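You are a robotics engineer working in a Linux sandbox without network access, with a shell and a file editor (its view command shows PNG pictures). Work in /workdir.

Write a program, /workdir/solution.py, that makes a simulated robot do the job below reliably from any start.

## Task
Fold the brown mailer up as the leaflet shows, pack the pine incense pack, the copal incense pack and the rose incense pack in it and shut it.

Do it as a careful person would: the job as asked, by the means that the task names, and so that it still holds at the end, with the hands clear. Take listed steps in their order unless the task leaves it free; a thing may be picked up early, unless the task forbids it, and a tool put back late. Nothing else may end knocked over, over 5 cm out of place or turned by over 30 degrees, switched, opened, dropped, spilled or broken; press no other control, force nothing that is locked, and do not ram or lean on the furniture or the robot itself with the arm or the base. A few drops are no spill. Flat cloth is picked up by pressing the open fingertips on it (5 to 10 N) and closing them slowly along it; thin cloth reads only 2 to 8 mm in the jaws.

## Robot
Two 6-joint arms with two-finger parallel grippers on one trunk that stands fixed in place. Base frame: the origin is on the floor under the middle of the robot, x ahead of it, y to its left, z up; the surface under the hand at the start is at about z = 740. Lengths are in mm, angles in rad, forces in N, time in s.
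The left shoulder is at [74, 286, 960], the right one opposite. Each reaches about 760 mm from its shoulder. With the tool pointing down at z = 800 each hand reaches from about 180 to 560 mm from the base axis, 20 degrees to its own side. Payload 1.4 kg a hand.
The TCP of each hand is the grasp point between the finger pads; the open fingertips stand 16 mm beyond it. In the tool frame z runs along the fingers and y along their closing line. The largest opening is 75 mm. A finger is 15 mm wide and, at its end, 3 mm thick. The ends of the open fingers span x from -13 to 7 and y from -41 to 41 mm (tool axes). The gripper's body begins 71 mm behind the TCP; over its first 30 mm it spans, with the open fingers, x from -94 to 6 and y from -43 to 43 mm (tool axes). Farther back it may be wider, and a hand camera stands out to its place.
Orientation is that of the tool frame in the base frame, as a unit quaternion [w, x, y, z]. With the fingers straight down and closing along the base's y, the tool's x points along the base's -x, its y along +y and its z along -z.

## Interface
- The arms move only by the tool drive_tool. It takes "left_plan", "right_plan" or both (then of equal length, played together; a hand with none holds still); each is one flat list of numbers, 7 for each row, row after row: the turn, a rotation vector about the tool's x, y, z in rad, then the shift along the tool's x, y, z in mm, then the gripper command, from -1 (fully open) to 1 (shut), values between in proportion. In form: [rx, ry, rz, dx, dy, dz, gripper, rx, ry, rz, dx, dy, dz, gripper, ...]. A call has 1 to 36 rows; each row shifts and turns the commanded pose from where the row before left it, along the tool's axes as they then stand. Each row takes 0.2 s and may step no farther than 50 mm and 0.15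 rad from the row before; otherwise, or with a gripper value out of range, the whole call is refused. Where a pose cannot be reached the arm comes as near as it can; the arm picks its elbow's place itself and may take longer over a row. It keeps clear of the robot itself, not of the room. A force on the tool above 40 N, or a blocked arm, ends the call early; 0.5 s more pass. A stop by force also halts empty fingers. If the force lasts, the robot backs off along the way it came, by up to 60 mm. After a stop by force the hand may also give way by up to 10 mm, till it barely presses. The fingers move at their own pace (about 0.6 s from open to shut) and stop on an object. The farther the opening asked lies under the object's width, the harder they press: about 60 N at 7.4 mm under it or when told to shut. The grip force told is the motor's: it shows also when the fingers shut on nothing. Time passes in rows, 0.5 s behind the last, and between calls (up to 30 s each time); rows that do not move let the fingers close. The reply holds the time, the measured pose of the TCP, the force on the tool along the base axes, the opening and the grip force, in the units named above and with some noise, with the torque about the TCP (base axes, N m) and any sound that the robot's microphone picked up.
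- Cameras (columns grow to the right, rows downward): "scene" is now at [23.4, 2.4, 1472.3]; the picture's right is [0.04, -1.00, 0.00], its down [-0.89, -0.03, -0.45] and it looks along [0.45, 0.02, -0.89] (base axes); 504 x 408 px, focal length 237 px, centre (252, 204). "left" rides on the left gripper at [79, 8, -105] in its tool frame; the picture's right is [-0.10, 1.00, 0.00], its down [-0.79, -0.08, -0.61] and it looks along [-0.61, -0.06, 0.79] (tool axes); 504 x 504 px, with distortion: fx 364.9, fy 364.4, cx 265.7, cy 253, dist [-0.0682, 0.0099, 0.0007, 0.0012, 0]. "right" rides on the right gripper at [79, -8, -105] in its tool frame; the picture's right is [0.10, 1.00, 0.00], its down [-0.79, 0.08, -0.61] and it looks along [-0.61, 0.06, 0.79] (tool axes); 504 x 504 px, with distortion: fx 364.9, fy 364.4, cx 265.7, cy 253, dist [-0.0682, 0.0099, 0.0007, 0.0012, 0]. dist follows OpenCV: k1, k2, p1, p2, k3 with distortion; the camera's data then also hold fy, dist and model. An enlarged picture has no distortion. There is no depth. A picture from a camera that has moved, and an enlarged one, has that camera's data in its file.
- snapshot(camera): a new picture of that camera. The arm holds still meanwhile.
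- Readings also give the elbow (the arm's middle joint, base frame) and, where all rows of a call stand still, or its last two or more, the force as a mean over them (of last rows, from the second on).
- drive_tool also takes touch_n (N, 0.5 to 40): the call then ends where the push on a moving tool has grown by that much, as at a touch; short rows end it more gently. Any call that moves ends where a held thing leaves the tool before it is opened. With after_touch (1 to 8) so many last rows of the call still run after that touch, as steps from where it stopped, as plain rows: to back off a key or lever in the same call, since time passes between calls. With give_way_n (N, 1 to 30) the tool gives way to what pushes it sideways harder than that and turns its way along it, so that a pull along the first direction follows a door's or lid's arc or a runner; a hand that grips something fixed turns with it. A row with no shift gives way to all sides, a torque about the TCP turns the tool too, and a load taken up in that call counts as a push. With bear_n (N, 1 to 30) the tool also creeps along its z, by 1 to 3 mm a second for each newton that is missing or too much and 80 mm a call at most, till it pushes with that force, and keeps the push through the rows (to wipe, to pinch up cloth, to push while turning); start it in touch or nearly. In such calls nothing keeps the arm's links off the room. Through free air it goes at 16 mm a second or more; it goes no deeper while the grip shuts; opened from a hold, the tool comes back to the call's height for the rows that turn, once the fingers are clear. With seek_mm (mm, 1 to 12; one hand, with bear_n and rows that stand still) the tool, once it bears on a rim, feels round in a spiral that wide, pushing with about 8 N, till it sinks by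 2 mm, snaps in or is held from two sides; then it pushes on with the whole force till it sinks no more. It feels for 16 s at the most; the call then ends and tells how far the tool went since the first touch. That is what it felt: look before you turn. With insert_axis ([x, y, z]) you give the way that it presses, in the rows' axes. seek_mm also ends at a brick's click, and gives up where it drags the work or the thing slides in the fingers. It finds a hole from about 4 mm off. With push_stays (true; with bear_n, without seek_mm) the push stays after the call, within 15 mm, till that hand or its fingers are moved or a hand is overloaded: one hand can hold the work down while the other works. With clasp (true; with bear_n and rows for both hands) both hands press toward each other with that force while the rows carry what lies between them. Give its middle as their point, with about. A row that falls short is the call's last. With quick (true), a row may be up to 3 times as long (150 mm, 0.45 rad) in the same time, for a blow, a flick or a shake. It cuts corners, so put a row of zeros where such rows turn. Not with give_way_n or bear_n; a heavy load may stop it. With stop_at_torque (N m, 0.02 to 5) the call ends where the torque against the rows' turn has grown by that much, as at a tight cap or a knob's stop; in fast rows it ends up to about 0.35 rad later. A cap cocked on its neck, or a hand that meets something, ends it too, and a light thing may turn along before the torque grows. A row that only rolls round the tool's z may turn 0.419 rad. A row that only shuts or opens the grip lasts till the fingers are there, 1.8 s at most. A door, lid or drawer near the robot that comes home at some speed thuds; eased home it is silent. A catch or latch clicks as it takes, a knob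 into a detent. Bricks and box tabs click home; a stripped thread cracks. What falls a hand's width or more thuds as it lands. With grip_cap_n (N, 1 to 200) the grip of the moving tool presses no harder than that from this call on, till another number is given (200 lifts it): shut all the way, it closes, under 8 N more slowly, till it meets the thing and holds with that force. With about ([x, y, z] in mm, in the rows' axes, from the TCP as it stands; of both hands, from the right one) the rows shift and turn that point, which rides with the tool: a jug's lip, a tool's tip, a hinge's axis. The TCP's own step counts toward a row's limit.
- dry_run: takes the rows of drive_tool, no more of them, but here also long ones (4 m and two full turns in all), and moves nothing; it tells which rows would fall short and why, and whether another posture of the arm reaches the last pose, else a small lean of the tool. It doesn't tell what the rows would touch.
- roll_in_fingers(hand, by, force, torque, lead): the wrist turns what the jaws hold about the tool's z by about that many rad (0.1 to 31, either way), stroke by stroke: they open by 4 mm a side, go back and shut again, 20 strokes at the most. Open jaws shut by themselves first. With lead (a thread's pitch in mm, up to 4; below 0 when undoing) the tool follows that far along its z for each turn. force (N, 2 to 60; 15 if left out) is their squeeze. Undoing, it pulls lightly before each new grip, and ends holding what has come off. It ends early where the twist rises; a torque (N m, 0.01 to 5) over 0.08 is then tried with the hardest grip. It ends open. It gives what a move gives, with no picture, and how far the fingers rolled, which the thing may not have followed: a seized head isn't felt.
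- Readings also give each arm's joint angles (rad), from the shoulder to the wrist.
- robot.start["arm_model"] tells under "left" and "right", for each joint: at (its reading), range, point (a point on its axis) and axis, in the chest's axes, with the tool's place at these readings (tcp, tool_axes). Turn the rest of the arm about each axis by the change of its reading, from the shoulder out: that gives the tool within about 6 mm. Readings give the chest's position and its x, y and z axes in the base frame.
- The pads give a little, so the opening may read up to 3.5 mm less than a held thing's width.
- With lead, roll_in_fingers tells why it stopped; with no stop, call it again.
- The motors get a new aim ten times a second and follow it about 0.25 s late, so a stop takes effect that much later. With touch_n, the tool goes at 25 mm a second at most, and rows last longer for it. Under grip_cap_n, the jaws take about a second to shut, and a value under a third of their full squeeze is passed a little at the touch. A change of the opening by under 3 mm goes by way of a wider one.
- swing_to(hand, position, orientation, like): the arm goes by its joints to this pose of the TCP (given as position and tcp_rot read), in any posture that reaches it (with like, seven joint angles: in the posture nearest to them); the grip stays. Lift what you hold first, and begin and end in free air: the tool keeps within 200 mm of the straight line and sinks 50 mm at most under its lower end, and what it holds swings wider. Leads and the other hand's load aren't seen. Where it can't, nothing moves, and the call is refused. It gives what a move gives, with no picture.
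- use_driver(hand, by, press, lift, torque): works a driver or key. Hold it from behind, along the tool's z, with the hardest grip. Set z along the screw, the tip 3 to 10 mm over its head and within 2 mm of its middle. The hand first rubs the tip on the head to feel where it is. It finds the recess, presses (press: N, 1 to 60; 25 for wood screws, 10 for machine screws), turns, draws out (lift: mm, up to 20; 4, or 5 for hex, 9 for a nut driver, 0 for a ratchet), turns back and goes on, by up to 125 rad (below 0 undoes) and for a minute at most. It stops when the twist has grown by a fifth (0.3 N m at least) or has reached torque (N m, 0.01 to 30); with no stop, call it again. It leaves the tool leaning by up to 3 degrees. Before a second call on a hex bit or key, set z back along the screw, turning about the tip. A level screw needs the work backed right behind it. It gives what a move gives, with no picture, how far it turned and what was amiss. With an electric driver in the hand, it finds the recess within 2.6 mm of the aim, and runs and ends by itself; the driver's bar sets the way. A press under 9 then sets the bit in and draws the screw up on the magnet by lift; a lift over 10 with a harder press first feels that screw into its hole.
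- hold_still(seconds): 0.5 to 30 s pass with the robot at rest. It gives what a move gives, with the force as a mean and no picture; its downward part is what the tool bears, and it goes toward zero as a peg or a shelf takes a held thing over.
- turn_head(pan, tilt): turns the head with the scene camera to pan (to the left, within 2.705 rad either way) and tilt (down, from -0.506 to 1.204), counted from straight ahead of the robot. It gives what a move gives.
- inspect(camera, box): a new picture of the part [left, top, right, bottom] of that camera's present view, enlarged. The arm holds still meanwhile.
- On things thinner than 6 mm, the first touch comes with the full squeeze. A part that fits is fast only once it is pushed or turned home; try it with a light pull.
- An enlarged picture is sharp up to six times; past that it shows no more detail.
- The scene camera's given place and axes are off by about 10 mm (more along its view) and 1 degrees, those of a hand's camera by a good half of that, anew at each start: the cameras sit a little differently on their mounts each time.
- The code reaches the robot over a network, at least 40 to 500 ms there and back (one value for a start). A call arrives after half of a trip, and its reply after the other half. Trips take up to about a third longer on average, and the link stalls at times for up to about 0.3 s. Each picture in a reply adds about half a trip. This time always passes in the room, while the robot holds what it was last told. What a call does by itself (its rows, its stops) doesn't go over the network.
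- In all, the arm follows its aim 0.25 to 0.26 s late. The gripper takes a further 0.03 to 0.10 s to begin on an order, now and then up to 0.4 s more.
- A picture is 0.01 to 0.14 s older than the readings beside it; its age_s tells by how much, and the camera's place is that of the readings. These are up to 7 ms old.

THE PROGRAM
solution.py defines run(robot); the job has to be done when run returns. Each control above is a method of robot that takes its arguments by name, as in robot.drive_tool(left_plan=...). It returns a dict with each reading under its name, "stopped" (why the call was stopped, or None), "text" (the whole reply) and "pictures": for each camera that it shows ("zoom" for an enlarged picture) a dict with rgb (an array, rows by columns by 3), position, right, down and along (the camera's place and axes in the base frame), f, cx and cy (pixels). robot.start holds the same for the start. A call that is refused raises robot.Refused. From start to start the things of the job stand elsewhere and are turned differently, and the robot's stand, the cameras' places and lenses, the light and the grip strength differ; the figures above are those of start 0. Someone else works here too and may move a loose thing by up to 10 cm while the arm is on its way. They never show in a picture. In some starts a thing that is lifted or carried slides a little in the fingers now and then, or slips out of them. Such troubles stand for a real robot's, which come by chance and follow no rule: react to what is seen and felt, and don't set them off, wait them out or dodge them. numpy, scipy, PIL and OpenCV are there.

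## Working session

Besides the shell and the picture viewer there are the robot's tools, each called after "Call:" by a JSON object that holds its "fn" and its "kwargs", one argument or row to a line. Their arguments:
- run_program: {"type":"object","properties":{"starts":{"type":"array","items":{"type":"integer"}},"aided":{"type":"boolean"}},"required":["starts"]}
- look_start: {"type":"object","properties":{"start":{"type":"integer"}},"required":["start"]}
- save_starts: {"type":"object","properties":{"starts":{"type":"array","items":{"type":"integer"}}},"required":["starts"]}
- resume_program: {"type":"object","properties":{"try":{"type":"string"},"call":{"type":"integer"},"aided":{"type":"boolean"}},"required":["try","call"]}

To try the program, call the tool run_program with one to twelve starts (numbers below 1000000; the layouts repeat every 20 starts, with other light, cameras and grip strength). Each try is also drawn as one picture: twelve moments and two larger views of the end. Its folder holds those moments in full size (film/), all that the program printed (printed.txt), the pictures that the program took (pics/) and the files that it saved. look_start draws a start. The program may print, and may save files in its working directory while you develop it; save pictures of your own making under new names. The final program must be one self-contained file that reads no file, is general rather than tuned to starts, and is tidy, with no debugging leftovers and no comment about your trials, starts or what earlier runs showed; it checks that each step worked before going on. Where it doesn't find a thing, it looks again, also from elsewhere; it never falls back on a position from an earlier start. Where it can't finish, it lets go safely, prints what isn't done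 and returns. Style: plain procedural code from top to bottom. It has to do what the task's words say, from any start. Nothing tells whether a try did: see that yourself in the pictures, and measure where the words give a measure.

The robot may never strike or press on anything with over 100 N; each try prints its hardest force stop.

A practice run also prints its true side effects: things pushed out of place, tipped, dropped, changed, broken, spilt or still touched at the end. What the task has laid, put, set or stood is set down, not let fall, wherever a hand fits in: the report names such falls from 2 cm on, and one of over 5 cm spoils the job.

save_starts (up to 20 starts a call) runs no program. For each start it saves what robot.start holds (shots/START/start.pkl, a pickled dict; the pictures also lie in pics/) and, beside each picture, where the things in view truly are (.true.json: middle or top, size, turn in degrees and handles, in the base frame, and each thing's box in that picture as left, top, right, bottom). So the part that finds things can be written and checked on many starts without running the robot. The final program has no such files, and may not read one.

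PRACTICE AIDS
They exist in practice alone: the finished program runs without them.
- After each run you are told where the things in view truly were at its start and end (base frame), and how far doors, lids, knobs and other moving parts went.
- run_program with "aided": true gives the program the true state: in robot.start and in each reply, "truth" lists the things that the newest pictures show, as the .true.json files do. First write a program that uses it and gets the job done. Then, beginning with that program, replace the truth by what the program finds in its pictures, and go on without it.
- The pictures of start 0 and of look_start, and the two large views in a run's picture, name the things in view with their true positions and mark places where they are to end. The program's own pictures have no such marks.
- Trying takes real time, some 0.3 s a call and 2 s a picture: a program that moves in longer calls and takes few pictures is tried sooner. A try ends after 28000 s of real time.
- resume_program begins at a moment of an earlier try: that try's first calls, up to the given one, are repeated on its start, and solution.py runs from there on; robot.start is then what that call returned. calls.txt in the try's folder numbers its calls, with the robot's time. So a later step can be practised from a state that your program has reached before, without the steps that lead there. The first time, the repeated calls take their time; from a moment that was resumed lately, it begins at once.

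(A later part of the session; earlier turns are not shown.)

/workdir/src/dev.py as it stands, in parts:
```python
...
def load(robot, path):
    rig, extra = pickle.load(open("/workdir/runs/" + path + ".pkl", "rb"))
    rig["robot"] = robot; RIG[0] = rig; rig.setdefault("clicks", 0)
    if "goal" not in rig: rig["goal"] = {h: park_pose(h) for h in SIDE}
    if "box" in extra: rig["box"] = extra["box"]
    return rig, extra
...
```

```bash
cd /workdir; cat src/b_see.py src/d_cal.py src/e_track.py
```

```text
# ---------------------------------------------------------------- pictures

def view_of(picture):
    """A picture as a camera (place p, axes R, lens) with its brightness and colour maps."""
    rgb = picture["rgb"].astype(np.float32)
    soft = np.log(cv2.GaussianBlur(rgb, (0, 0), 1.2) + 4)
    red, warm = soft[..., 0] - soft[..., 1], soft[..., 0] - soft[..., 2]
    brown = (warm > np.percentile(warm, 88)) & (soft[..., 0] > 3.5)
    return {"p": np.array(picture["position"], float),
            "R": np.c_[picture["right"], picture["down"], picture["along"]],
            "f": vec(picture["f"], picture.get("fy", picture["f"])),
            "c": vec(picture["cx"], picture["cy"]) - 0.5,
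            "dist": picture.get("dist", np.zeros(5)),
            "rgb": picture["rgb"],
            "light": np.log(cv2.GaussianBlur(rgb[..., 0], (0, 0), 0.6) + 25),
            "red": red - np.median(red[brown]),
            "warm": warm - np.median(warm[brown])}


def project(view, points):
    d = (points - view["p"]) @ view["R"]
    depth = np.maximum(d[..., 2], 1.0)
    x, y = np.clip(d[..., 0] / depth, -1.5, 1.5), np.clip(d[..., 1] / depth, -1.5, 1.5)
    k1, k2, p1, p2 = view["dist"][:4]
    r = x * x + y * y
    k = 1 + k1 * r + k2 * r * r
    bent = np.stack([x * k + 2 * p1 * x * y + p2 * (r + 2 * x * x),
                     y * k + p1 * (r + 2 * y * y) + 2 * p2 * x * y], -1)
    return bent * view["f"] + view["c"]


def rays(view, pixels):
    lens = np.array([[view["f"][0], 0, view["c"][0]], [0, view["f"][1], view["c"][1]], [0, 0, 1]])
    flat = cv2.undistortPoints(np.asarray(pixels, float).reshape(-1, 1, 2), lens, np.asarray(view["dist"], float))[:, 0]
    return np.c_[flat, np.ones(len(flat))] @ view["R"].T


def on_plane(view, pixels, z):
    d = rays(view, pixels)
    return view["p"] + d * ((z - view["p"][2]) / d[:, 2:])


def sample(image, pixels, outside=np.nan):
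    return map_coordinates(image, [pixels[..., 1], pixels[..., 0]], order=1, cval=outside)


def shifted(view, x):
    """The view with its camera turned by x[:3] and moved by x[3:]."""
    return dict(view, R=rot(x[:3]) @ view["R"], p=view["p"] + x[3:6])


def card_map(view):
    """+1 where a pixel is card brown, -1 where it is table green, 0 elsewhere."""
    card = (view["red"] > -0.12) & (view["warm"] > -0.2)
    return card.astype(np.float32) - (view["red"] < -0.29)


# ---------------------------------------------------------------- the mailer
# Box axes: x from the front wall to the lid, y to the left, z up, origin under the floor's middle.
# A panel is (parent, a point of its crease, its direction away from the crease, its outline), all as laid flat.

CARD = 3.0


def mailer_panels():
    def whole(half):
        return half + [(x, -y) for x, y in half[::-1]]

    panels = {
        "floor": (None, (0, 0), (1, 0), whole([(-47.5, 113.3), (47.5, 113.3)])),
        "front": ("floor", (-47.5, 0), (-1, 0), whole([(-107.5, 2), (-118.5, 11), (-118.5, 110), (-47.5, 110)])),
        "back": ("floor", (47.5, 0), (1, 0), whole([(47.5, 110), (118.7, 110)])),
        "lid": ("back", (118.7, 0), (1, 0), whole([(118.7, 102), (210.6, 102)])),
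        "tuck": ("lid", (210.6, 0), (1, 0), whole([(210.6, 97.5), (255, 97), (265, 94.3), (272.5, 87), (275.5, 77)]))}
    ear = [(51.5, 110), (51.5, 149.5), (55, 153), (101.5, 153), (116, 128), (116.5, 110)]
    wing = [(121.5, 102), (121.5, 110), (124.5, 117), (132.5, 133.5), (144.5, 149.5), (160, 164), (182, 164), (203.5, 102)]
    for side, s in SIDE.items():
        for name, parent, crease, outline in (
                ("front ear", "front", 110, [(-x, y) for x, y in ear[::-1]]),
                ("back ear", "back", 110, ear),
                ("wing", "lid", 102, wing),
                ("outer", "floor", 113.3, [(-49, 113.3), (-49, 184.4), (49, 184.4), (49, 113.3)]),
                ("top", side + " outer", 184.4, [(-49, 184.4), (-49, 191.1), (49, 191.1), (49, 184.4)]),
                ("inner", side + " top", 191.1, [(-44.8, 191.1), (-42, 260), (42, 260), (44.8, 191.1)])):
            panels[side + " " + name] = (parent, (0, s * crease), (0, s), [(x, s * y) for x, y in outline[::s]])
    return panels


PANELS = mailer_panels()
FLAT = dict.fromkeys(PANELS, 0.0)


def placing(folds, name):
    """The turn and shift that take a panel from its flat place to where the folds (degrees) put it."""
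    parent, crease, outward, _ = PANELS[name]
    if parent is None:
        return np.eye(3), np.zeros(3)
    R, t = placing(folds, parent)
    step, crease = turn((outward[1], -outward[0], 0), folds[name]), vec(*crease, CARD / 2)
    return R @ step, t + R @ (crease - step @ crease)


def on_panel(folds, name, flat_points):
    R, t = placing(folds, name)
    return np.asarray(flat_points, float) @ R.T + t


def panel_directions(folds, name):
    """A panel's direction away from its crease, and the way that it moves as it is folded further."""
    R, _ = placing(folds, name)
    return R @ (*PANELS[name][2], 0), R[:, 2]


HALF_OUTLINE = np.array([
    (-118.5, 11), (-118.5, 110), (-116.5, 110), (-116, 128), (-101.5, 153), (-55, 153), (-51.5, 149.5),
    (-49, 155), (-49, 184.4), (-44.8, 184.4), (-42, 260), (42, 260), (44.8, 184.4), (49, 184.4), (49, 155),
    (51.5, 149.5), (55, 153), (101.5, 153), (116, 128), (116.5, 110), (121.5, 110), (124.5, 117),
    (132.5, 133.5), (144.5, 149.5), (160, 164), (182, 164), (203.5, 102), (210.6, 102), (210.6, 97.5),
    (255, 97), (265, 94.3), (272.5, 87), (275.5, 77), (275.5, 0)])


def outline_points(step=5.0):
    """Points on the top edge of the flat blank, and their outward normals."""
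    points, normals = [], []
    for a, b in zip(HALF_OUTLINE[:-1], HALF_OUTLINE[1:]):
        length = np.linalg.norm(b - a)
        tx, ty = (b - a) / length
        for s in np.arange(3, length - 2.9, step) if length > 9 else ():
            x, y = a + vec(tx, ty) * s
            if y < 259 or abs(x) > 13:
                points += [(x, y, CARD), (x, -y, CARD)]
                normals += [(-ty, tx, 0), (-ty, -tx, 0)]
    return np.array(points), np.array(normals)


def in_room(box, points):
    """Box coordinates to the room's, for a box at (x, y, turn)."""
    return np.asarray(points, float) @ rz(box[2]).T + (box[0], box[1], TABLE)


def in_box(box, points):
    return (np.asarray(points, float) - (box[0], box[1], TABLE)) @ rz(box[2])


def outline_edges(view, box, reach):
    """Where the blank's outline meets the table in the picture: points, pixels and normals."""
    local, outward = outline_points()
    points, outward = in_room(box, local), outward @ rz(box[2]).T
    at = project(view, points)
    along = unit(project(view, points + np.cross((0, 0, 1), outward)) - at + 1e-9)
    across = project(view, points + outward) - at
    across = unit(across - along * (across * along).sum(1, keepdims=True) + 1e-9)
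    steps = np.arange(-reach - 5, reach + 5.1, 0.5)
    line = at[:, None] + across[:, None] * steps[None, :, None]
    light, kind = np.exp(sample(view["light"], line)), sample(card_map(view), line, 0)
    drop = np.nan_to_num(light[:, 9:-11] - light[:, 11:-9])
    fits = np.where((kind[:, 3:-17] > 0.5) & (kind[:, 20:] < -0.5), drop, 0)
    rows, best = np.arange(len(at)), fits.argmax(1)
    found = (fits[rows, best] > 6) & (best > 0) & (best < drop.shape[1] - 1)
    best = np.clip(best, 1, drop.shape[1] - 2)
    a, b, c = drop[rows, best - 1], drop[rows, best], drop[rows, best + 1]
    offset = steps[10:-10][best] + 0.5 * np.clip(0.5 * (a - c) / np.minimum(a - 2 * b + c, -1e-6), -1, 1)
    return local[found], (at + across * offset[:, None])[found], across[found]


def edge_misses(view, box, edges):
    local, pixels, across = edges
    return ((project(view, in_room(box, local)) - pixels) * across).sum(1)


def outline_score(view, kinds, box, margin=7):
    local, outward = outline_points(12)
    inner, outer = in_room(box, local - margin * outward), in_room(box, local + margin * outward)
    return (sample(kinds, project(view, inner), 0) - sample(kinds, project(view, outer), 0)).mean() / 2


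def search_blank(view):
    """Rough place of the flat blank in a view from above, and how well it matches."""
    xs, ys = np.arange(0, 900, 4.0), np.arange(-600, 600, 4.0)
    grid = np.stack(np.broadcast_arrays(xs[None], ys[:, None], TABLE), -1)
    kinds = sample(card_map(view), project(view, grid), 0).astype(np.float32)
    whole = np.r_[HALF_OUTLINE, HALF_OUTLINE[::-1] * (1, -1)]
    best = (-1, None)
    for degrees in range(-50, 51, 2):
        shape = np.zeros((161, 161), np.uint8)
        cv2.fillPoly(shape, [np.round(whole @ rz(degrees)[:2, :2].T / 4 + 80).astype(np.int32)], 1)
        rim = cv2.dilate(shape, np.ones((9, 9), np.uint8)) - shape
        core = shape - cv2.erode(shape, np.ones((9, 9), np.uint8))
        match = cv2.filter2D(kinds, -1, (core / core.sum() - rim / rim.sum()).astype(np.float32) / 2,
                             borderType=cv2.BORDER_CONSTANT)
        row, column = np.unravel_index(match.argmax(), match.shape)
        if match[row, column] > best[0]:
            best = (match[row, column], vec(xs[column], ys[row], degrees))
    return best


def fit_blank(view, box, reaches=(12, 6, 3)):
    """Place of the flat blank seen by a camera whose pose is known, and the number of matching points."""
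    for reach in reaches:
        edges = outline_edges(view, box, reach)
        if len(edges[0]) < 20:
            return box, 0
        box = least_squares(lambda b: edge_misses(view, b, edges), box, loss="cauchy", f_scale=reach / 5).x
    return box, int((abs(edge_misses(view, box, edges)) < 1).sum())


def fit_camera(view, box, rough):
    """Edges of the blank in a view whose camera pose is uncertain; None if they don't match."""
    x = np.zeros(6)
    if rough:
        local, outward = outline_points(10)
        pair = in_room(box, np.stack([local - 6 * outward, local + 6 * outward]))
        kinds, best = card_map(view), -np.inf
        moves = np.stack(np.meshgrid(*[np.arange(-72, 73, 4.0)] * 2), -1).reshape(-1, 1, 1, 2)
        for roll in np.radians(np.arange(-10, 11, 2.5)):
            seen = sample(kinds, project(shifted(view, np.r_[view["R"][:, 2] * roll, 0, 0, 0]), pair) + moves, 0)
            score = (seen[:, 0] - seen[:, 1]).sum(1)
            if score.max() > best:
                best, (du, dv) = score.max(), moves[score.argmax(), 0, 0] / view["f"]
                x[:3] = view["R"] @ (0.9 * dv, -0.9 * du, roll)
    for reach in (16, 10, 5, 3, 3):
        edges = outline_edges(shifted(view, x), box, reach)
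        if len(edges[0]) < 40:
            return None
        x = least_squares(lambda x: np.r_[edge_misses(shifted(view, x), box, edges), x[:3] * 3 * reach, x[3:] * reach / 60],
                          x, loss="cauchy", f_scale=reach / 6, x_scale=[0.01] * 3 + [3] * 3).x
    close = abs(edge_misses(shifted(view, x), box, edges)) < 1
    return (x, tuple(part[close] for part in edges)) if close.sum() >= 40 and close.mean() > 0.7 else None

# ---------------------------------------------------------------- finding the blank, calibrating on it

def find_blank(rig):
    """The flat blank's place; the head camera's own pose is corrected on it."""
    _, box = search_blank(view_of(rig["robot"].snapshot(camera="scene")["pictures"]["scene"]))
    rig["scene"] = np.zeros(6)
    wide = look_down(rig, in_room(box, (70, 0, 0)), 330)
    box, _ = fit_blank(wide, box, (20, 12, 8))
    views = [wide] + [look_down(rig, in_room(box, at), 150) for at in ((0, 150, 0), (0, -150, 0), (170, 0, 0))]
    x = np.zeros(6)
    for reach in (14, 7, 3, 3):
        edges = [outline_edges(shifted(view, x), box, reach) for view in views]
        x = least_squares(lambda x: np.concatenate([edge_misses(shifted(v, x), box, e) for v, e in zip(views, edges)]),
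                          x, loss="cauchy", f_scale=reach / 6, x_scale=[0.01] * 3 + [3] * 3).x
    rig["scene"] = x
    return box


def calibration_poses(hand, box, count):
    """Varied hand poses whose camera looks at the blank, in an order that is quick to go through."""
    rng, poses = np.random.default_rng(0), []
    for _ in range(20000):
        R = rot(rng.uniform(-1, 1, 3) * (0.8, 0.8, 0)) @ rz(rng.uniform(-110, 110)) @ DOWN
        tip = vec(rng.uniform(240, 470), box[1] / 2 + SIDE[hand] * rng.uniform(-120, 240), TABLE + rng.uniform(60, 130))
        camera, sight = tip + R @ (79, 0, -121), R @ unit((-0.45, 0, 0.89))
        if sight[2] > -0.65 or camera[2] < TABLE + 180 or (tip + R @ (-94, 0, -87))[0] > 540:
            continue
        spot = in_box(box, camera + sight * (TABLE - camera[2]) / sight[2])
        if np.hypot(spot[0] - 40, spot[1]) < 130 and room_margin(tip, R) > 35 and reach_margin(hand, tip - R @ TIP, R) > 0.15:
            poses.append((tip, R, 75.0, NO_FORCE))
        if len(poses) == count:
            break
    order = [park_pose(hand)]
    while poses:
        order.append(poses.pop(int(np.argmin([rows_needed(order[-1], pose, 220) for pose in poses]))))
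    return order[1:]


def calibrate(rig, hand, box):
    """Measure an arm's errors by looking at the blank from many poses."""
    sightings, cal = [], np.zeros(22)
    rig["cal"][hand] = cal
    restart_from_here(rig, hand, 75.0)
    for pose in calibration_poses(hand, box, 13):
        travel(rig, pause=1, **{hand: pose})
        read = view_of(rig["robot"].snapshot(camera=hand)["pictures"][hand])
        view = true_view(hand, cal, read)
        found = fit_camera(view, box, len(sightings) < 4)
        if found:
            sightings.append((read, *sighting(view, box, found[1], found[0])))
            if len(sightings) in (1, 2, 4, 7):
                cal, _ = fit_arm(hand, cal, sightings)
    travel(rig, **{hand: park_pose(hand)})
    if len(sightings) < 7:
        return False
    rig["cal"][hand], misses = fit_arm(hand, cal, sightings, fingertip_pixels([s[0] for s in sightings]))
    rig["goal"][hand] = (*tip_pose(rig, hand), 75.0, NO_FORCE)
    DEBUG(hand, len(sightings), "rms %.2f" % misses.std(), np.degrees(rig["cal"][hand][:6]), misses[-4:])
    return misses.std() < 2.5


def centre_on_arms(rig):
    """Shift the room's axes so that the robot stands where it says it does."""
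    shift = (rig["cal"]["left"][13:15] + rig["cal"]["right"][13:15]) / 2
    rig["box"][:2] -= shift
    rig["scene"][3:5] -= shift
    for hand in SIDE:
        rig["cal"][hand][13:15] -= shift
        restart_from_here(rig, hand, 75.0)


def survey(rig):
    """Find the blank and calibrate both arms; again if the blank has been moved meanwhile."""
    travel(rig, **{hand: park_pose(hand) for hand in SIDE})
    for _ in range(3):
        box = find_blank(rig)
        done = all(calibrate(rig, hand, box) for hand in SIDE)
        again, matches = fit_blank(look_down(rig, in_room(box, (70, 0, 0)), 330), box, (6, 3))
        DEBUG("box", box, again, matches, rig["read"]["time"])
        if done and matches > 100 and abs(again - box).max() < 1.5:
            rig["box"] = box
            return centre_on_arms(rig)
    raise Failed("the blank could not be measured")


# ---------------------------------------------------------------- following the mailer as it is folded

def rim_points(step=6.0):
    """For each panel, flat points along its outline (which runs clockwise) and their outward directions."""
    rims = {}
    for name, (_, _, _, outline) in PANELS.items():
        corners, points, outward = np.array(outline, float), [], []
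        for a, b in zip(corners, np.roll(corners, -1, 0)):
            length = np.linalg.norm(b - a)
            tx, ty = (b - a) / length
            for s in np.arange(4, length - 3.9, step):
                points.append((*(a + vec(tx, ty) * s), CARD / 2))
                outward.append((-ty, tx, 0))
        rims[name] = np.array(points), np.array(outward)
    return rims


RIMS = rim_points()


def skyline(view, box, folds):
    """Points of the mailer's outline as a camera sees it: box coordinates, and a step along and off each."""
    eye, mask = in_box(box, view["p"]), np.zeros(view["light"].shape, np.uint8)
    points, along, outward = [], [], []
    for name, (_, _, _, outline) in PANELS.items():
        R, t = placing(folds, name)
        facing = np.sign((eye - t) @ R[:, 2] - CARD / 2)
        corners = np.c_[outline, np.full(len(outline), CARD / 2)] @ R.T + t
        cv2.fillPoly(mask, [np.round(project(view, in_room(box, corners))).astype(np.int32)], 1)
        points.append((RIMS[name][0] + (0, 0, facing * CARD / 2)) @ R.T + t)
        along.append(np.cross((0, 0, 1), RIMS[name][1]) @ R.T)
        outward.append(RIMS[name][1] @ R.T)
    points, along, outward = (np.concatenate(part) for part in (points, along, outward))
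    at = project(view, in_room(box, points))
    along = unit(project(view, in_room(box, points + along)) - at + 1e-9)
    across = project(view, in_room(box, points + outward)) - at
    across = unit(across - along * (across * along).sum(1, keepdims=True) + 1e-9)
    free = sum(sample(mask.astype(np.float32), at + k * across, 1) for k in (3, 6, 9)) < 0.3
    return points[free], at[free], across[free]


def skyline_edges(view, box, folds, reach):
    """Where that outline meets the table in the picture: points, pixels and normals."""
    local, at, across = skyline(view, box, folds)
    steps = np.arange(-reach - 5, reach + 5.1, 0.5)
    line = at[:, None] + across[:, None] * steps[None, :, None]
    red, kind = sample(view["red"], line), sample(card_map(view), line, 0)
    drop = np.nan_to_num(red[:, 8:-12] - red[:, 12:-8])
    fits = np.where((kind[:, 3:-17] > 0.5) & (kind[:, 20:] < -0.5), drop, 0)
    found = fits.max(1) > 0.08
    return local[found], (at + across * steps[10:-10][fits.argmax(1), None])[found], across[found]


def locate(rig):
    """Measure the place of the partly folded mailer anew."""
    view, box = look_down(rig, in_room(rig["box"], (30, 0, 30)), 290), rig["box"]
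    for reach in (16, 8, 4, 3):
        edges = skyline_edges(view, box, rig["folds"], reach)
        weights = 1 / (1 + edges[0][:, 2] / 12)
        box = least_squares(lambda b: weights * edge_misses(view, b, edges), box, loss="cauchy", f_scale=reach / 6).x
    DEBUG("   locate", box - rig["box"], len(weights), (abs(edge_misses(view, box, edges)) < 1).sum())
    rig["box"] = box
```

```bash
cd /workdir; cat src/dev.py; echo ------; cat e.py; echo -----; cat fake.py; echo ----; cat ps.py; echo ---; cat t.py; cat mk.sh
```

```text
import pickle, os
from PIL import Image
np.set_printoptions(precision=1, suppress=True, linewidth=200)
DEBUG = print
START = {}
def key_of(robot): return "%.1f_%.1f_%.1f" % tuple(robot.start["pictures"]["scene"]["position"])
def cached(robot):
    rig = new_rig(robot); import glob
    old, _ = pickle.load(open("/workdir/state/cal_" + key_of(robot) + ".pkl", "rb"))
    for k in ("cal", "scene", "box"): rig[k] = old[k]
    centre_on_arms(rig); RIG[0] = rig
    return rig
def resumed(robot, start, box, **folds):
    rig = new_rig(type("S", (), {"start": pickle.load(open("/workdir/shots/%d/start.pkl" % start, "rb"))}))
    key = key_of(rig["robot"]); rig["robot"] = robot; rig["read"] = robot.hold_still(seconds=0.5)
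    old, _ = pickle.load(open("/workdir/state/cal_" + key + ".pkl", "rb"))
    for k in ("cal", "scene", "box"): rig[k] = old[k]
    centre_on_arms(rig); RIG[0] = rig; rig["box"] = vec(*box); rig["folds"].update({k.replace("_", " "): v for k, v in folds.items()})
    for h in SIDE: restart_from_here(rig, h, rig["read"][h + "_opening"])
    return rig
LONG = {"front wall": "front", "back wall": "back", "lid": "lid", "tuck flap": "tuck"}
for _s in ("left", "right"):
    for _n, _k in (("front ear", "front ear"), ("back ear", "back ear"), ("outer wall", "outer"), ("wall top", "top"), ("inner wall", "inner"), ("lid wing", "wing")):
        LONG[_s + " " + _n] = _s + " " + _k
def take(rig, T):
    for n, t in T.items():
        if "now" in t and n[13:] in LONG: rig["folds"][LONG[n[13:]]] = t["now"]
def live(rig):
    T = {t["name"]: t for t in rig["read"].get("truth", [])}; m = T.get("brown mailer")
    return " ".join("%s=%.1f" % (SHORT[n[13:]], t["now"]) for n, t in sorted(T.items()) if "now" in t and n[13:] in SHORT and abs(t["now"]) > 0.6) + (" | %.0f %.0f %.0f yaw %.0f tilt %.0f" % (*m["centre"], m["yaw"], m["tilt"]) if m else "")
def PEEK(rig, hand): print("      live", live(rig))
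def learn(rig): take(rig, {t["name"]: t for t in rig["read"].get("truth", [])})
def focus(rig, at, half=120): truth(rig, "focus", at=at, half=half)
def sync(rig, tag=""):
    take(rig, truth(rig, "%s %.0fs" % (tag, rig["read"]["time"]), half=200))
    import json, glob; TRUE.append((tag, rig["box"].copy(), dict(rig["folds"]), rig["scene"].copy())); pickle.dump(TRUE, open("true.pkl", "wb"))
TRUE = []
def save(rig, name, **extra):
    pickle.dump(({k: v for k, v in rig.items() if k != "robot"}, extra), open(name + ".pkl", "wb"))
def load(robot, path):
    rig, extra = pickle.load(open("/workdir/runs/" + path + ".pkl", "rb"))
    rig["robot"] = robot; RIG[0] = rig; rig.setdefault("clicks", 0)
    if "goal" not in rig: rig["goal"] = {h: park_pose(h) for h in SIDE}
    if "box" in extra: rig["box"] = extra["box"]
    return rig, extra
SHORT = {"front wall": "F", "back wall": "B", "lid": "LID", "tuck flap": "TUCK"}
for _s in ("left", "right"):
    for _n, _k in (("front ear", "fe"), ("back ear", "be"), ("outer wall", "o"), ("wall top", "t"), ("inner wall", "i"), ("lid wing", "w")):
        SHORT[_s + " " + _n] = _s[0].upper() + _k
def truth(rig, tag="", cams=("scene",), at=None, half=260):
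    T = {}
    for c in cams:
        if c == "scene":
            whole = shifted(rig["head"], rig["scene"])
            centre = in_room(rig["box"], (30, 0, 40) if at is None else at)
            x, y = project(whole, centre)
            w = half * whole["f"][0] / ((centre - whole["p"]) @ whole["R"][:, 2])
            r = rig["robot"].inspect(camera="scene", box=[int(x - w), int(y - 0.81 * w), int(x + w), int(y + 0.81 * w)])
        else:
            r = rig["robot"].snapshot(camera=c)
        for t in r.get("truth", []): T[t["name"]] = t
    o = " ".join("%s=%.1f" % (SHORT[n[13:]], t["now"]) for n, t in sorted(T.items()) if "now" in t and n[13:] in SHORT and abs(t["now"]) > 0.6)
    m = T.get("brown mailer")
    print(tag, "|", o, "|", "%.0f %.0f %.0f yaw %.0f tilt %.0f" % (*m["centre"], m["yaw"], m["tilt"]) if m else "")
    return T
def state(rig, h, tag=""):
    p, R = tip_pose(rig, h)
    print(tag, h, "aim", in_box(rig["box"], rig["goal"][h][0]), "at", in_box(rig["box"], p), "F", rig["read"][h + "_force"], "gap", rig["read"][h + "_opening"], rig["read"]["stopped"] or "", rig["read"].get("sound", ""))
def bp(rig, p, R, gap=0.0, F=(0, 0, 0)):
    return in_room(rig["box"], p), rz(rig["box"][2]) @ R, gap, rz(rig["box"][2]) @ F
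LOG = []
_drive = drive
STRICT = [True]
def drive(rig, *a, **k):
    ok = _drive(rig, *a, **k)
    known = ("time", "left_", "right_", "chest", "head", "left joints", "right joints", "stops so far")
    for line in rig["read"]["text"].split("\n"):
        if not line.startswith(known): print("   !!", line[:170])
    if not ok and STRICT[0]:
        state(rig, "left"); state(rig, "right"); sync(rig, "abort"); raise Failed("drive")
    return ok

def swing(rig, h, g): return travel(rig, **{h: g})
def fg(rig, p, R, gap, side, F=(0, 0, 0)):
    return bp(rig, vec(*p) - R @ (0, side * gap / 2, 0), R, gap, F)

def fstate(rig, h, side, tag=""):
    p, R = tip_pose(rig, h); g = rig["goal"][h]
    print(tag, h[0], "aim", in_box(rig["box"], g[0] + g[1] @ (0, side * g[2] / 2, 0)), "at", in_box(rig["box"], p + R @ (0, side * g[2] / 2, 0)), "F", rig["read"][h + "_force"], "gap", rig["read"][h + "_opening"], rig["read"]["stopped"] or "", end=" ")


class Spy:
    def __init__(s, robot): s.r = robot; s.log = []
    def __getattr__(s, n): return getattr(s.r, n)
    def drive_tool(s, **k):
        r = s.r.drive_tool(**k); rig = RIG[0]
        s.log.append((k, {n: v for n, v in r.items() if n not in ("pictures", "truth")}, dict(rig["aim"]), dict(rig["goal"]))); return r
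RIG = [None]
def run(robot):
    robot = Spy(robot)
    try: main(robot)
    except Exception as e:
        import traceback; print("EXC", repr(e), [(f.name, f.lineno) for f in traceback.extract_tb(e.__traceback__)][1:5])
    pickle.dump(robot.log, open("log.pkl", "wb"))

def which(robot):
    import glob
    for f in glob.glob("/workdir/shots/*/start.pkl"):
        if np.allclose(pickle.load(open(f, "rb"))["pictures"]["scene"]["position"], robot.start["pictures"]["scene"]["position"]): return int(f.split("/")[-2])
------
def main(robot):
    rig = cached(robot)
    def check(tag, loc=True):
        stand_aside(rig); take(rig, truth(rig, "%s %.0fs" % (tag, rig["read"]["time"]), at=(30, 0, 30), half=200))
        if loc: locate(rig)
        save(rig, tag)
    def need(name, a):
        if rig["folds"][name] < a: raise Failed(name)
    stand_aside(rig)
    lift_strip(rig, "right"); stand_aside(rig); locate(rig); lift_strip(rig, "left"); stand_aside(rig); locate(rig)
    lift(rig, "right", "front", (-118.5, 50), (-1, 0), (0, 1), 40, 14); check("liftF"); focus(rig, (30, 0, 0), 150)
    lift_back(rig, "left"); let_go(rig); check("B1"); need("back", 35); focus(rig, (30, 0, 0), 150)
    overbend_back(rig, "left"); let_go(rig); check("B2"); need("back", 52)
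    hold_down(rig, "right", (15, -20), leaning("right", 29, 98, 108)); focus(rig, (-10, 100, 20), 130)
    push_front(rig, "left", 90); learn(rig); push_front(rig, "left", 110); learn(rig); need("front", 40)
    push_ear(rig, "left", "back", 105); learn(rig); push_ear(rig, "left", "front", 105); learn(rig)
    roll_side(rig, "left"); let_go(rig); check("left")
    hold_down(rig, "left", (0, 25), leaning("left", 28, 95, 95)); focus(rig, (0, -100, 20), 130)
    push_ear(rig, "right", "back", 105); learn(rig); push_ear(rig, "right", "front", 105); learn(rig)
    roll_side(rig, "right"); let_go(rig); check("tray"); focus(rig, (20, 0, 20), 150)
    square_back(rig, "left"); let_go(rig); check("square")
-----
"""Offline run of solution.py against a perfect robot: reports reach, arm-arm, room and panel clearance."""
import sys, numpy as np, runpy, clr, cv2
from scipy.spatial.transform import Rotation
G = runpy.run_path('solution.py'); g = G['run'].__globals__
def capsules(hand, gap):
    s = clr.SIDE[hand]; h = gap / 2; L = []
    for k in (-1, 1):
        L += [('fs', 6, (2, k*(h+2), 14), (-2, k*(h+10), -55), 4), ('fb', 6, (-3, k*(h+2), 14), (-70, k*(h+10), -62), 4), ('rail', 6, (-44+k*34, -28, -86), (-44+k*34, 28, -86), 12)]
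    L += [('motor', 6, (-44, 0, -105), (-44, 0, -150), 28), ('stalk', 6, (-10, 0, -135), (80, 8*s, -115), 5), ('cam', 6, (80, 8*s, -115), (80, 8*s, -115), 20),
          ('j5', 3, (-40, 0, 583), (-110, 0, 583), 41), ('l4', 3, (-80, 0, 583), (-40, 0, 509), 30), ('j4', 2, (-40, -12, 509), (-40, 12, 509), 42), ('fore', 2, (-40, 0, 509), (-40, 0, 310), 35),
          ('upper', 1, (20, 0, 0), (20, 0, 264), 35)]
    return L
def cloud(hand, p, R, gap):
    P, r, N = [], [], []
    for d in np.arange(10, 88, 7.):
        th = np.interp(d, [0, 30, 65, 87], [2.5, 6.5, 25, 29])
        for x in np.linspace(6, -(6 + .84 * d), int(3 + d / 8)):
            for y in (gap / 2, gap / 2 + th):
                for k in (-1, 1): P.append((x, k * y, 16 - d)); r.append(0); N.append('finger%d' % d)
    for x in np.linspace(-90, 2, 9):
        for y in np.linspace(-39, 39, 8):
            for z in (-75, -97): P.append((x, y, z)); r.append(4); N.append('rail')
    P = list(np.array(P) @ R.T + p); C = [c for c in capsules(hand, gap) if c[0] not in ('fs', 'fb', 'rail', 'upper')]
    A, B, rr = clr.world(hand, p, R, C)
    for a, b, q, c in zip(A, B, rr, C):
        for t in np.linspace(0, 1, 6): P.append(a + (b - a) * t); r.append(q); N.append(c[0])
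    return np.array(P), np.array(r), N
SIGNED = []
def panel_dist(P, folds, name):
    R, t = g['placing'](folds, name); L = (P - t) @ R; O = np.array(g['PANELS'][name][3], float); a = O; b = np.roll(O, -1, 0); d = b - a
    rel = L[:, None, :2] - a; s = np.clip((rel * d).sum(-1) / (d * d).sum(-1), 0, 1); e = np.linalg.norm(rel - s[..., None] * d, axis=-1).min(1)
    cross = ((a[:, 1] > L[:, None, 1]) != (b[:, 1] > L[:, None, 1])) & (L[:, None, 0] < a[:, 0] + (L[:, None, 1] - a[:, 1]) * d[:, 0] / (d[:, 1] + 1e-12))
    e[cross.sum(1) % 2 == 1] = 0
    d = np.hypot(e, L[:, 2] - 1.5) - 1.5
    return np.where((e == 0) & (L[:, 2] < 1.5), L[:, 2] - 3, d) if name in SIGNED else d
def check(pose, gap, box=None, folds=None):
    W = {h: clr.world(h, *pose[h], capsules(h, gap[h])) for h in pose}; o = {}
    if len(W) == 2:
        a, b = W['left'], W['right']; d = clr.segdist(a[0], a[1], b[0], b[1]) - a[2][:, None] - b[2][None]
        i, j = np.unravel_index(d.argmin(), d.shape); N = [c[0] for c in capsules('left', 0)]
        o['arms'] = (d.min(), N[i] + '-' + N[j])
    for h in pose:
        q = clr.joints_for(h, *pose[h]); m = np.minimum(q - clr.JOINT_LOW, clr.JOINT_HIGH - q); m[2] = min(m[2], q[2] - 0.3)
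        o[h[0] + 'reach'] = (np.degrees(m.min()), 'J%d' % (m.argmin() + 1))
        P, r, N = cloud(h, *pose[h], gap[h])
        d = np.maximum(P[:, 0] - 160, P[:, 2] - 850) - r; o[h[0] + 'plate'] = (d.min(), N[d.argmin()])
        d = np.maximum(P[:, 1] + 400, P[:, 2] - 782) - r; o[h[0] + 'rack'] = (d.min(), N[d.argmin()])
        body = np.array([n[:6] != 'finger' or int(n[6:]) > 40 for n in N])
        d = np.where(body, P[:, 2] - 740 - r, 99); o[h[0] + 'table'] = (d.min(), N[d.argmin()])
        if folds is not None:
            Pb = g['in_box'](box, P); best = (99, '')
            for name in g['PANELS']:
                if name == 'floor': continue
                d = np.where(body, panel_dist(Pb, folds, name) - r, 99)
                if d.min() < best[0]: best = (d.min(), N[d.argmin()] + '/' + name)
            o[h[0] + 'panel'] = best
    return o
LIM = dict(rrack=12, arms=8, lreach=6, rreach=6, lplate=10, rplate=10, ltable=18, rtable=18, lpanel=4, rpanel=4)
class Fake:
    class Refused(Exception): pass
    def __init__(s):
        s.pose = {h: (g['park_pose'](h)[0] + (0, 0, 16), g['park_pose'](h)[1]) for h in clr.SIDE}; s.gap = {h: 75. for h in clr.SIDE}; s.t = 0; s.n = 0; s.rig = None; s.pinch = None
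        s.start = s.reply(); s.known = []
    def reply(s):
        r = {'stopped': None, 'text': 'time', 'time': s.t}
        for h, (p, R) in s.pose.items():
            x, y, z, w = Rotation.from_matrix(R).as_quat()
            r.update({h + '_position': p, h + '_tcp_rot': [w, x, y, z], h + '_force': [0, 0, 0], h + '_ft_torque': [0, 0, 0], h + '_opening': s.gap[h], h + '_grasp_force': 0})
        return r
    def report(s, checks):
        s.n += 1; bad = []
        for k, lim in LIM.items():
            v = min([(*c[k], i) for i, c in enumerate(checks) if k in c], default=(99,))
            if v[0] < lim: bad.append('%s %.0f %s @%d/%d' % (k, *v, len(checks)))
        if bad:
            f = sys._getframe(); L = []
            while f:
                if f.f_code.co_filename == 'solution.py' and f.f_code.co_name not in ('drive', 'settle', 'drive_held'): L.append('%s:%d' % (f.f_code.co_name, f.f_lineno))
                f = f.f_back
            print('  ??', ' '.join(L[:3]), '|', '; '.join(bad))
    def folds_at(s, plans):
        best = (6, s.rig['folds'])
        for h in plans:
            tip = s.pose[h][0] + s.pose[h][1] @ (0, 0, 16)
            for p, f in s.known:
                if np.linalg.norm(p - tip) < best[0]: best = (np.linalg.norm(p - tip), f)
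        return best[1] if best[0] < 6 or not s.known else None
    def drive_tool(s, left_plan=None, right_plan=None, **k):
        plans = {h: np.reshape(p, (-1, 7)) for h, p in (('left', left_plan), ('right', right_plan)) if p is not None}; C = []
        if 'grip_cap_n' in k: s.pinch = next(iter(plans)) if k['grip_cap_n'] < 19 else None
        for i in range(len(next(iter(plans.values())))):
            for h, rows in plans.items():
                p, R = s.pose[h]; r = rows[i]; s.pose[h] = (p + R @ r[3:6], R @ clr.rot(r[:3])); s.gap[h] = (1 - r[6]) * 37.5
                if s.pinch and s.gap[h] < 1 and h == s.pinch: s.gap[h] = 66.
                if np.linalg.norm(r[:3]) > .15 or np.linalg.norm(r[3:6]) > 50: print('  ?? row too long', r)
            C.append(check(s.pose, s.gap, s.rig['box'], None if 66. in s.gap.values() else s.folds_at(plans))); s.t += .2
        for h in plans:
            goal = s.rig['goal'][h]
            if goal[3].any():
                o = check({h: s.command(dict(s.rig, cal={h: np.zeros(22)}), h, goal)}, s.gap)
                C[-1].update({k: (v[0], v[1] + '*') for k, v in o.items() if k[1:] in ('plate', 'reach') and v[0] < C[-1][k][0]})
        s.report(C); s.t += .7; return s.reply()
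    def snapshot(s, camera): return {}
    def hold_still(s, seconds): s.t += seconds; return s.reply()
def setup(box):
    R = Fake()
    def cached(robot):
        rig = {"robot": R, "read": R.start, "cal": {h: np.zeros(22) for h in clr.SIDE}, "goal": {}, "aim": {}, "trim": {}, "folds": dict(g['FLAT']), "clicks": 0, "box": np.array(box, float)}
        for h in clr.SIDE: g['restart_from_here'](rig, h, 75.)
        R.rig = rig; return rig
    def loaded(robot, path):
        import pickle; rig = cached(robot); old = pickle.load(open('/workdir/runs/' + path + '.pkl', 'rb'))[0]
        for k in ('folds', 'box', 'hold', 'goal'):
            if k in old: rig[k] = old[k]
        for h in clr.SIDE:
            t, Rr = rig['goal'][h][:2]; R.pose[h] = rig['aim'][h] = (t - Rr @ (0, 0, 16), Rr); R.gap[h] = rig['goal'][h][2]
        rig['read'] = R.reply(); return rig
    def resumed(robot, start, box, **folds):
        rig = cached(robot); rig['box'] = np.array(box, float); rig['folds'].update({k.replace('_', ' '): v for k, v in folds.items()}); return rig
    g.update(resumed=resumed)
    none = lambda *a, **k: None
    g.update(which=lambda r: int(sys.argv[4]) if len(sys.argv) > 4 else 3, cached=cached, truth=lambda *a, **k: {}, state=none, save=none, sync=none, locate=none, PEEK=none, focus=none, live=none, learn=none, load=lambda r, p: (loaded(r, p), {}), DEBUG=none)
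    R.command = g['command_for']; g['command_for'] = lambda rig, hand, goal: (goal[0] - goal[1] @ (0, 0, 16), goal[1])
    return R
def watch(R):
    pg, rg, dh, dr = g['push_goal'], g['roll_goal'], g['drive_held'], g['drive']; seen = []
    def push_goal(rig, folds, *a, **k):
        r = pg(rig, folds, *a, **k); seen.append((r[0], {n: max(v, rig['folds'][n]) for n, v in folds.items()})); return r
    def roll_goal(*a, **k):
        r = rg(*a, **k); seen.append((r[0][0], r[1])); return r
    def drive_held(rig, speed, hand, path, **k):
        R.known = [x for x in seen if any(x[0] is p[0] for p in path)]; r = dh(rig, speed, hand, path, **k); R.known = []; return r
    g.update(push_goal=push_goal, roll_goal=roll_goal, drive_held=drive_held)
if __name__ == '__main__':
    R = setup([float(a) for a in sys.argv[1:4]] or (365, 0, 0)); watch(R)
    G['main'](R); print('fake ok, %.0f s, %d calls' % (R.t, R.n))
----
"""random search for a pusher's attitude: goals(x) -> [(goal, folds)]"""
import numpy as np, fake, sys
from fake import g, check, cloud, panel_dist
globals().update({k:v for k,v in g.items() if not k.startswith('__') and k not in ('check',)})
def rig_at(box, **folds):
    return {'box':np.array(box,float),'cal':{h:np.zeros(22) for h in SIDE},'folds':dict(FLAT,**{k.replace('_',' '):v for k,v in folds.items()})}
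def rate(rig, hand, items, avoid, other=None, low=0):
    o={'plate':99,'reach':99,'table':99,'avoid':99,'arms':99,'pack':99}; h=hand[0]
    for goal,folds in items:
        pose=(goal[0]-goal[1]@TIP,goal[1]); P={hand:pose}; gp={hand:goal[2]}
        if other: P[OTHER[hand]]=(other[0]-other[1]@TIP,other[1]); gp[OTHER[hand]]=other[2]
        c=check(P,gp); c2=check({hand:command_for(rig,hand,goal)},gp) if goal[3].any() else c
        o['plate']=min(o['plate'],c[h+'plate'][0]-8,c2[h+'plate'][0]-8); o['reach']=min(o['reach'],2*c[h+'reach'][0],2*c2[h+'reach'][0])
        if other: o['arms']=min(o['arms'],c['arms'][0]-4)
        X,r,N=cloud(hand,*pose,goal[2]); Xb=in_box(rig['box'],X); far=np.array([n[:6]!='finger' or int(n[6:])>30 for n in N])
        o['table']=min(o['table'],(Xb[:,2]-r)[far].min()-4)
        o['pack']=min(o['pack'],np.maximum(Xb[:,2]-r-18,172-abs(Xb[:,1])-r).min())
        for name in avoid: o['avoid']=min(o['avoid'],(panel_dist(Xb,folds,name)-r).min())
    return o
def search(f, lo, hi, n=150, top=3, steps=70):
    rng=np.random.default_rng(0)
    def ev(x):
        o=f(x); return min(o.values()),x,o
    for b in sorted([ev(rng.uniform(lo,hi)) for _ in range(n)],key=lambda t:-t[0])[:top]:
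        for i in range(steps):
            c=ev(np.clip(b[1]+rng.normal(0,1,len(lo))*(np.array(hi)-lo)*0.08*(1-i/(steps+10)),lo,hi))
            if c[0]>b[0]: b=c
        print('%.0f'%b[0],np.round(b[1]),{k:round(v) for k,v in b[2].items()})
---
from ps import *
def lidgoal(rig,a,side="left"):
    folds=dict(rig["folds"],back=a,lid=13)
    return push_goal(rig, folds, "lid", (211, 84 * SIDE[side]), leaning(side, 76, 100, 190), 300, 160, clear=2),folds
def f(x):
    O={}
    for rig in rigs:
        goal=box_goal(rig,(x[3],-x[4],3),leaning("right",x[0],x[1],x[2]),0,vec(0,0,-PRESS))
        for a in angles:
            g2,folds=lidgoal(rig,a)
            o=rate(rig,"right",[(goal,folds)],["lid","tuck","back","right wing","right back ear","front","right inner"],other=g2)
            o['pack']+=10
            for k,v in o.items(): O[k]=min(O.get(k,99),v)
    return O
PRESS=16
for X,angles in ((360,(90,108)),(322,(85,)),(322,(90,106))):
    print(X,angles)
    rigs=[rig_at(b,front=16,right_inner=21,left_inner=21) for b in ((X,-70,0),(X,50,0))]
    search(f,[35,80,60,-25,0],[68,150,220,0,80],n=80,top=3,steps=70)
#!/bin/bash
cd /workdir; cat src/[a-z]_*.py src/dev.py $1 > solution.py; python3 -m py_compile solution.py
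```

```bash
cd /workdir; ls runs | tail -8; cat runs/046_start3/printed.txt | cut -c1-220; echo; cat runs/046_start7/printed.txt | cut -c1-220; ls runs/046_start3 runs/046_start3/film runs/046_start7/film
```

```text
040_start3
041_start3
042_start3
043_start3
044_start3
045_start3
046_start3
046_start7
   pinch gaps [71.0, 70.2, 65.1]
      live Ri=50.3 | 361 -12 742 yaw -92 tilt 0
   locate [-1.8 -0.5  0.2] 255 118
   pinch gaps [69.1, 68.3, 65.3]
      live Li=49.7 Ri=15.9 | 361 -9 742 yaw -93 tilt 0
   locate [-0.3  0.2 -0.2] 255 114
   pinch gaps [64.3, 64.0, 64.0]
      live F=41.2 Li=18.8 Ri=16.2 Rt=-1.3 | 357 -10 741 yaw -93 tilt 0
liftF 70s | Li=18.8 Lt=-1.2 Ri=16.2 Rt=-1.3 | 357 -10 742 yaw -93 tilt 0
   locate [-1.  -0.3 -0.2] 257 123
focus | Li=18.8 Lt=-1.2 Ri=16.2 Rt=-1.3 | 357 -10 742 yaw -93 tilt 0
      live F=9.5 Li=18.8 Ri=16.2 Rt=-1.3 | 356 -10 750 yaw -93 tilt 10
      live F=11.9 Rt=-1.3 | 354 -12 747 yaw -92 tilt 6
      live B=7.2 F=11.9 LID=3.8 | 355 -12 741 yaw -93 tilt 0
   push back short -1.1 miss [ 1.  -1.   7.1] [4.2, 1.4, -1.3] [-2.5  0.1 -0.6]
      live B=90.6 F=11.9 Lw=1.5 LID=7.0 | 355 -12 741 yaw -93 tilt 0
B1 103s | Li=18.8 Lt=-1.2 Ri=16.3 Rt=-1.3 | 355 -12 741 yaw -93 tilt 0
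   locate [-5.6 -1.2  0.3] 213 66
focus | Li=18.8 Lt=-1.2 Ri=16.3 Rt=-1.3 | 355 -12 741 yaw -93 tilt 0
   push back short -10.0 miss [7.3 1.4 7.9] [-0.8, 0.3, 2.1] [-2.3  0.1 -1.9]
      live B=36.1 F=12.1 Lt=-1.0 Ri=16.3 Rt=-1.2 | 358 -13 741 yaw -95 tilt 0
   !! stopped in row 9 (right hand): the arm was blocked; the commanded pose is now the measured one
 left aim [155.4  80.5 125. ] at [155.4  80.5 125. ] F [-0.8, -0.2, -0.3] gap 0.0 stopped in row 9 (right hand): the arm was blocked; the commanded pose is now the measured one 
 right aim [-10.3 -77.3   9.9] at [-10.3 -77.3   9.9] F [0.6, 1.6, 0.1] gap 0.0 stopped in row 9 (right hand): the arm was blocked; the commanded pose is now the measured one 
abort 125s | B=36.1 F=12.1 Lw=1.3 Ri=16.3 Rt=-1.2 | 358 -13 742 yaw -95 tilt 0
EXC Failed('drive') [('main', 1192), ('overbend_back', 967), ('push_lid_up', 945), ('push_fold', 897)]

   pinch gaps [67.2, 66.6, 65.3]
      live Ri=49.3 | 364 2 742 yaw -93 tilt 0
   locate [-1.6 -0.9  0.1] 223 97
   pinch gaps [72.3, 54.1]
      live Li=0.7 Ri=19.8 | 364 3 742 yaw -93 tilt 0
   locate [-1.2  6.9 -0.4] 221 104
   pinch gaps [68.5, 66.6, 65.3]
      live Li=49.7 Ri=19.8 | 363 12 742 yaw -93 tilt 0
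   locate [-0.4  1.1 -0.2] 223 107
   pinch gaps [64.0, 63.7, 63.7]
      live F=40.7 Li=19.6 Lt=-1.2 Ri=19.8 Rt=-1.2 | 360 12 741 yaw -94 tilt 0
liftF 91s | Li=19.6 Lt=-1.1 Ri=19.8 Rt=-1.2 | 361 11 742 yaw -94 tilt 0
   locate [-2.4 -1.3 -0.4] 223 100
focus | Li=19.6 Lt=-1.1 Ri=19.8 Rt=-1.2 | 361 11 742 yaw -94 tilt 0
      live F=9.5 Li=19.6 Lt=-1.1 Ri=19.8 Rt=-1.2 | 360 11 750 yaw -94 tilt 10
   !! the left forearm leant on something, up to 4 N
   !! the left forearm leant on something, up to 8 N
   !! the left forearm leant on something, up to 8 N
      live F=11.8 Rt=-1.2 | 360 11 747 yaw -94 tilt 6
   !! the left forearm leant on something, up to 7 N
   !! the left forearm leant on something, up to 7 N
   !! the left forearm leant on something, up to 7 N
   !! the left forearm leant on something, up to 7 N
      live B=6.6 F=11.9 LID=4.0 | 360 10 741 yaw -94 tilt 0
   push back short 1.3 miss [-1.3 -3.1  7.1] [4.0, 1.5, -1.2] [-2.5  0.2 -0.6]
      live B=90.8 F=11.9 LID=7.7 | 360 10 741 yaw -94 tilt 0
EXC Refused('row 1 steps farther than a row can; nothing moved') [('main', 1191), ('let_go', 830), ('drive', 1145), ('drive', 547)]
runs/046_start3:
B1.pkl
calls.txt
film
film.png
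liftF.pkl
log.pkl
pics
printed.txt
solution.py
true.pkl

runs/046_start3/film:
00_0s.png
01_13s.png
02_19s.png
03_36s.png
04_49s.png
05_64s.png
06_70s.png
07_81s.png
08_95s.png
09_108s.png
10_115s.png
11_125s.png

runs/046_start7/film:
00_0s.png
01_14s.png
02_19s.png
03_31s.png
04_43s.png
05_57s.png
06_63s.png
07_80s.png
08_91s.png
09_103s.png
10_109s.png
11_119s.png
```

View /workdir/runs/046_start7/film/09_103s.png

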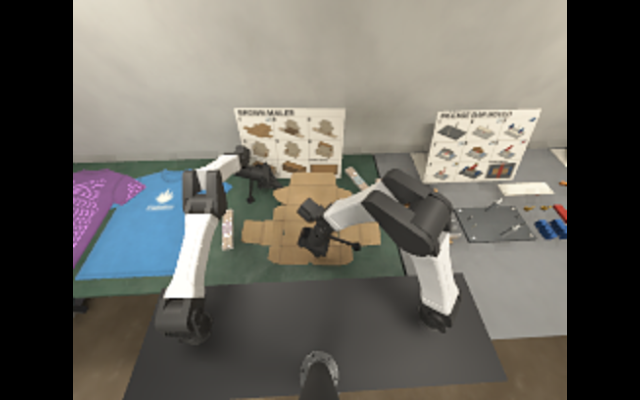

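View /workdir/runs/046_start7/film/10_109s.png

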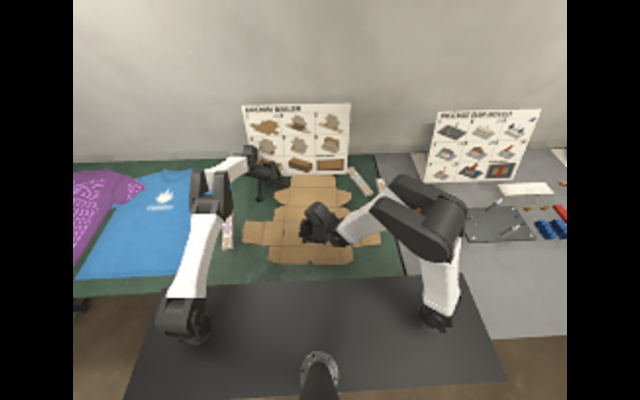

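```bash
cd /workdir; python3 - <<'E'
import pickle,numpy as np
np.set_printoptions(precision=2,suppress=True,linewidth=200)
L=pickle.load(open('runs/046_start7/log.pkl','rb'))
for k,r,aim,goal in L[-16:]:
    print('%.0f'%r['time'],[x[0] for x in k if 'plan' in x],len(k.get('left_plan',k.get('right_plan')))//7,'L',r['left_position'],r['left_elbow'],np.round(r['left_joint angles'],2),'R',r['right_position'],np.round(r['right_joint angles'],2),'leant' in r['text'])
print(L[-1][2],L[-1][3])
E
```

```text
95 ['r'] 12 L [333.3, 351.8, 913.1] [157.0, 333.0, 1210.9] [-0.33  0.32  0.    1.77  1.18  1.25 -0.33] R [264.5, -6.6, 868.2] [ 0.85  0.33  0.    1.9   0.66  1.24 -0.34] False
96 ['r'] 4 L [333.3, 351.8, 913.2] [157.0, 333.0, 1210.9] [-0.33  0.32  0.    1.77  1.18  1.25 -0.33] R [266.8, -1.4, 787.8] [ 0.86  0.51  0.    2.01  0.36  1.24 -0.34] False
97 ['r'] 1 L [333.3, 351.8, 913.2] [157.0, 333.0, 1210.9] [-0.33  0.32  0.    1.77  1.18  1.25 -0.33] R [266.2, -3.0, 785.0] [ 0.85  0.51  0.    2.02  0.35  1.24 -0.34] False
98 ['r'] 4 L [333.4, 351.8, 913.2] [157.0, 333.0, 1210.9] [-0.33  0.32  0.    1.77  1.18  1.25 -0.33] R [263.2, -4.0, 761.5] [ 0.86  0.57  0.    2.05  0.26  1.24 -0.34] False
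101 ['l'] 9 L [569.9, 137.3, 862.2] [328.0, 291.0, 1049.9] [0.03 1.22 0.   0.7  0.97 0.57 0.27] R [263.5, -4.2, 761.6] [ 0.86  0.57  0.    2.05  0.26  1.24 -0.34] False
102 ['l'] 3 L [568.4, 137.1, 772.4] [340.0, 291.1, 1007.0] [0.03 1.39 0.   0.73 0.8  0.57 0.26] R [263.5, -4.2, 761.6] [ 0.86  0.57  0.    2.05  0.26  1.24 -0.34] False
103 ['l'] 1 L [569.7, 135.9, 772.5] [340.2, 290.2, 1006.0] [0.03 1.4  0.   0.72 0.8  0.57 0.26] R [263.5, -4.2, 761.6] [ 0.86  0.57  0.    2.05  0.26  1.24 -0.34] True
104 ['l'] 4 L [577.9, 103.5, 768.8] [338.9, 275.1, 1002.0] [0.09 1.41 0.   0.72 0.67 0.58 0.4 ] R [263.7, -4.3, 761.5] [ 0.86  0.57  0.    2.05  0.26  1.24 -0.34] True
105 ['r'] 3 L [577.9, 103.5, 768.9] [338.9, 275.1, 1002.0] [0.09 1.41 0.   0.72 0.67 0.57 0.4 ] R [263.1, -5.0, 790.9] [ 0.86  0.49  0.    2.02  0.37  1.24 -0.34] True
107 ['r'] 6 L [577.9, 103.4, 768.9] [338.9, 275.1, 1002.0] [0.09 1.41 0.   0.72 0.67 0.57 0.4 ] R [343.5, 2.8, 799.2] [ 0.87  0.42  0.    2.27 -0.24  1.54 -0.58] True
108 ['r'] 1 L [577.9, 103.4, 769.0] [338.9, 275.1, 1002.0] [0.09 1.41 0.   0.72 0.67 0.57 0.4 ] R [343.8, 3.4, 779.7] [ 0.87  0.48  0.    2.28 -0.32  1.54 -0.58] True
109 ['r'] 1 L [577.9, 103.4, 769.0] [338.9, 275.1, 1002.0] [0.09 1.41 0.   0.72 0.67 0.57 0.4 ] R [343.2, 1.4, 778.2] [ 0.86  0.48  0.    2.29 -0.33  1.54 -0.58] True
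111 ['r'] 7 L [578.0, 103.3, 768.3] [339.0, 273.9, 1001.9] [0.09 1.41 0.   0.72 0.67 0.58 0.4 ] R [334.0, -3.1, 754.0] [ 0.87  0.55  0.    2.31 -0.38  1.54 -0.58] True
116 ['l', 'r'] 22 L [407.5, 109.7, 901.6] [218.0, 289.1, 1185.1] [ 0.07  0.55  0.    2.07 -0.1   0.3   0.66] R [335.6, -4.6, 754.3] [ 0.87  0.55  0.    2.31 -0.39  1.54 -0.58] False
118 ['l', 'r'] 7 L [550.8, 97.5, 835.3] [319.8, 281.1, 1069.1] [0.07 1.14 0.   1.24 0.09 0.3  0.67] R [334.5, -3.6, 754.3] [ 0.87  0.55  0.    2.31 -0.39  1.54 -0.58] False
119 ['l'] 3 L [553.0, 192.1, 833.2] [338.0, 330.9, 1007.1] [-0.11  1.39  0.    0.66  1.12  0.24 -0.02] R [334.5, -3.5, 754.5] [ 0.87  0.55  0.    2.31 -0.39  1.54 -0.58] False
{'left': (array([553.37, 195.56, 831.59]), array([[-0.99, -0.03,  0.1 ],
       [-0.11,  0.23, -0.97],
       [ 0.  , -0.97, -0.23]])), 'right': (array([257.74, -90.52, 686.95]), array([[-0.13, -0.98,  0.12],
       [-0.96,  0.15,  0.22],
       [-0.23, -0.08, -0.97]]))} {'left': (array([552.99, 176.78, 829.63]), array([[-1.  , -0.02,  0.1 ],
       [-0.1 ,  0.24, -0.97],
       [ 0.  , -0.97, -0.24]]), 0.0, array([0., 0., 0.])), 'right': (array([348.26,  -0.34, 746.  ]), array([[ 0.05, -0.93,  0.37],
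       [-0.86,  0.15,  0.49],
       [-0.51, -0.34, -0.79]]), 0.0, array([  0.,   0., -24.]))}
```

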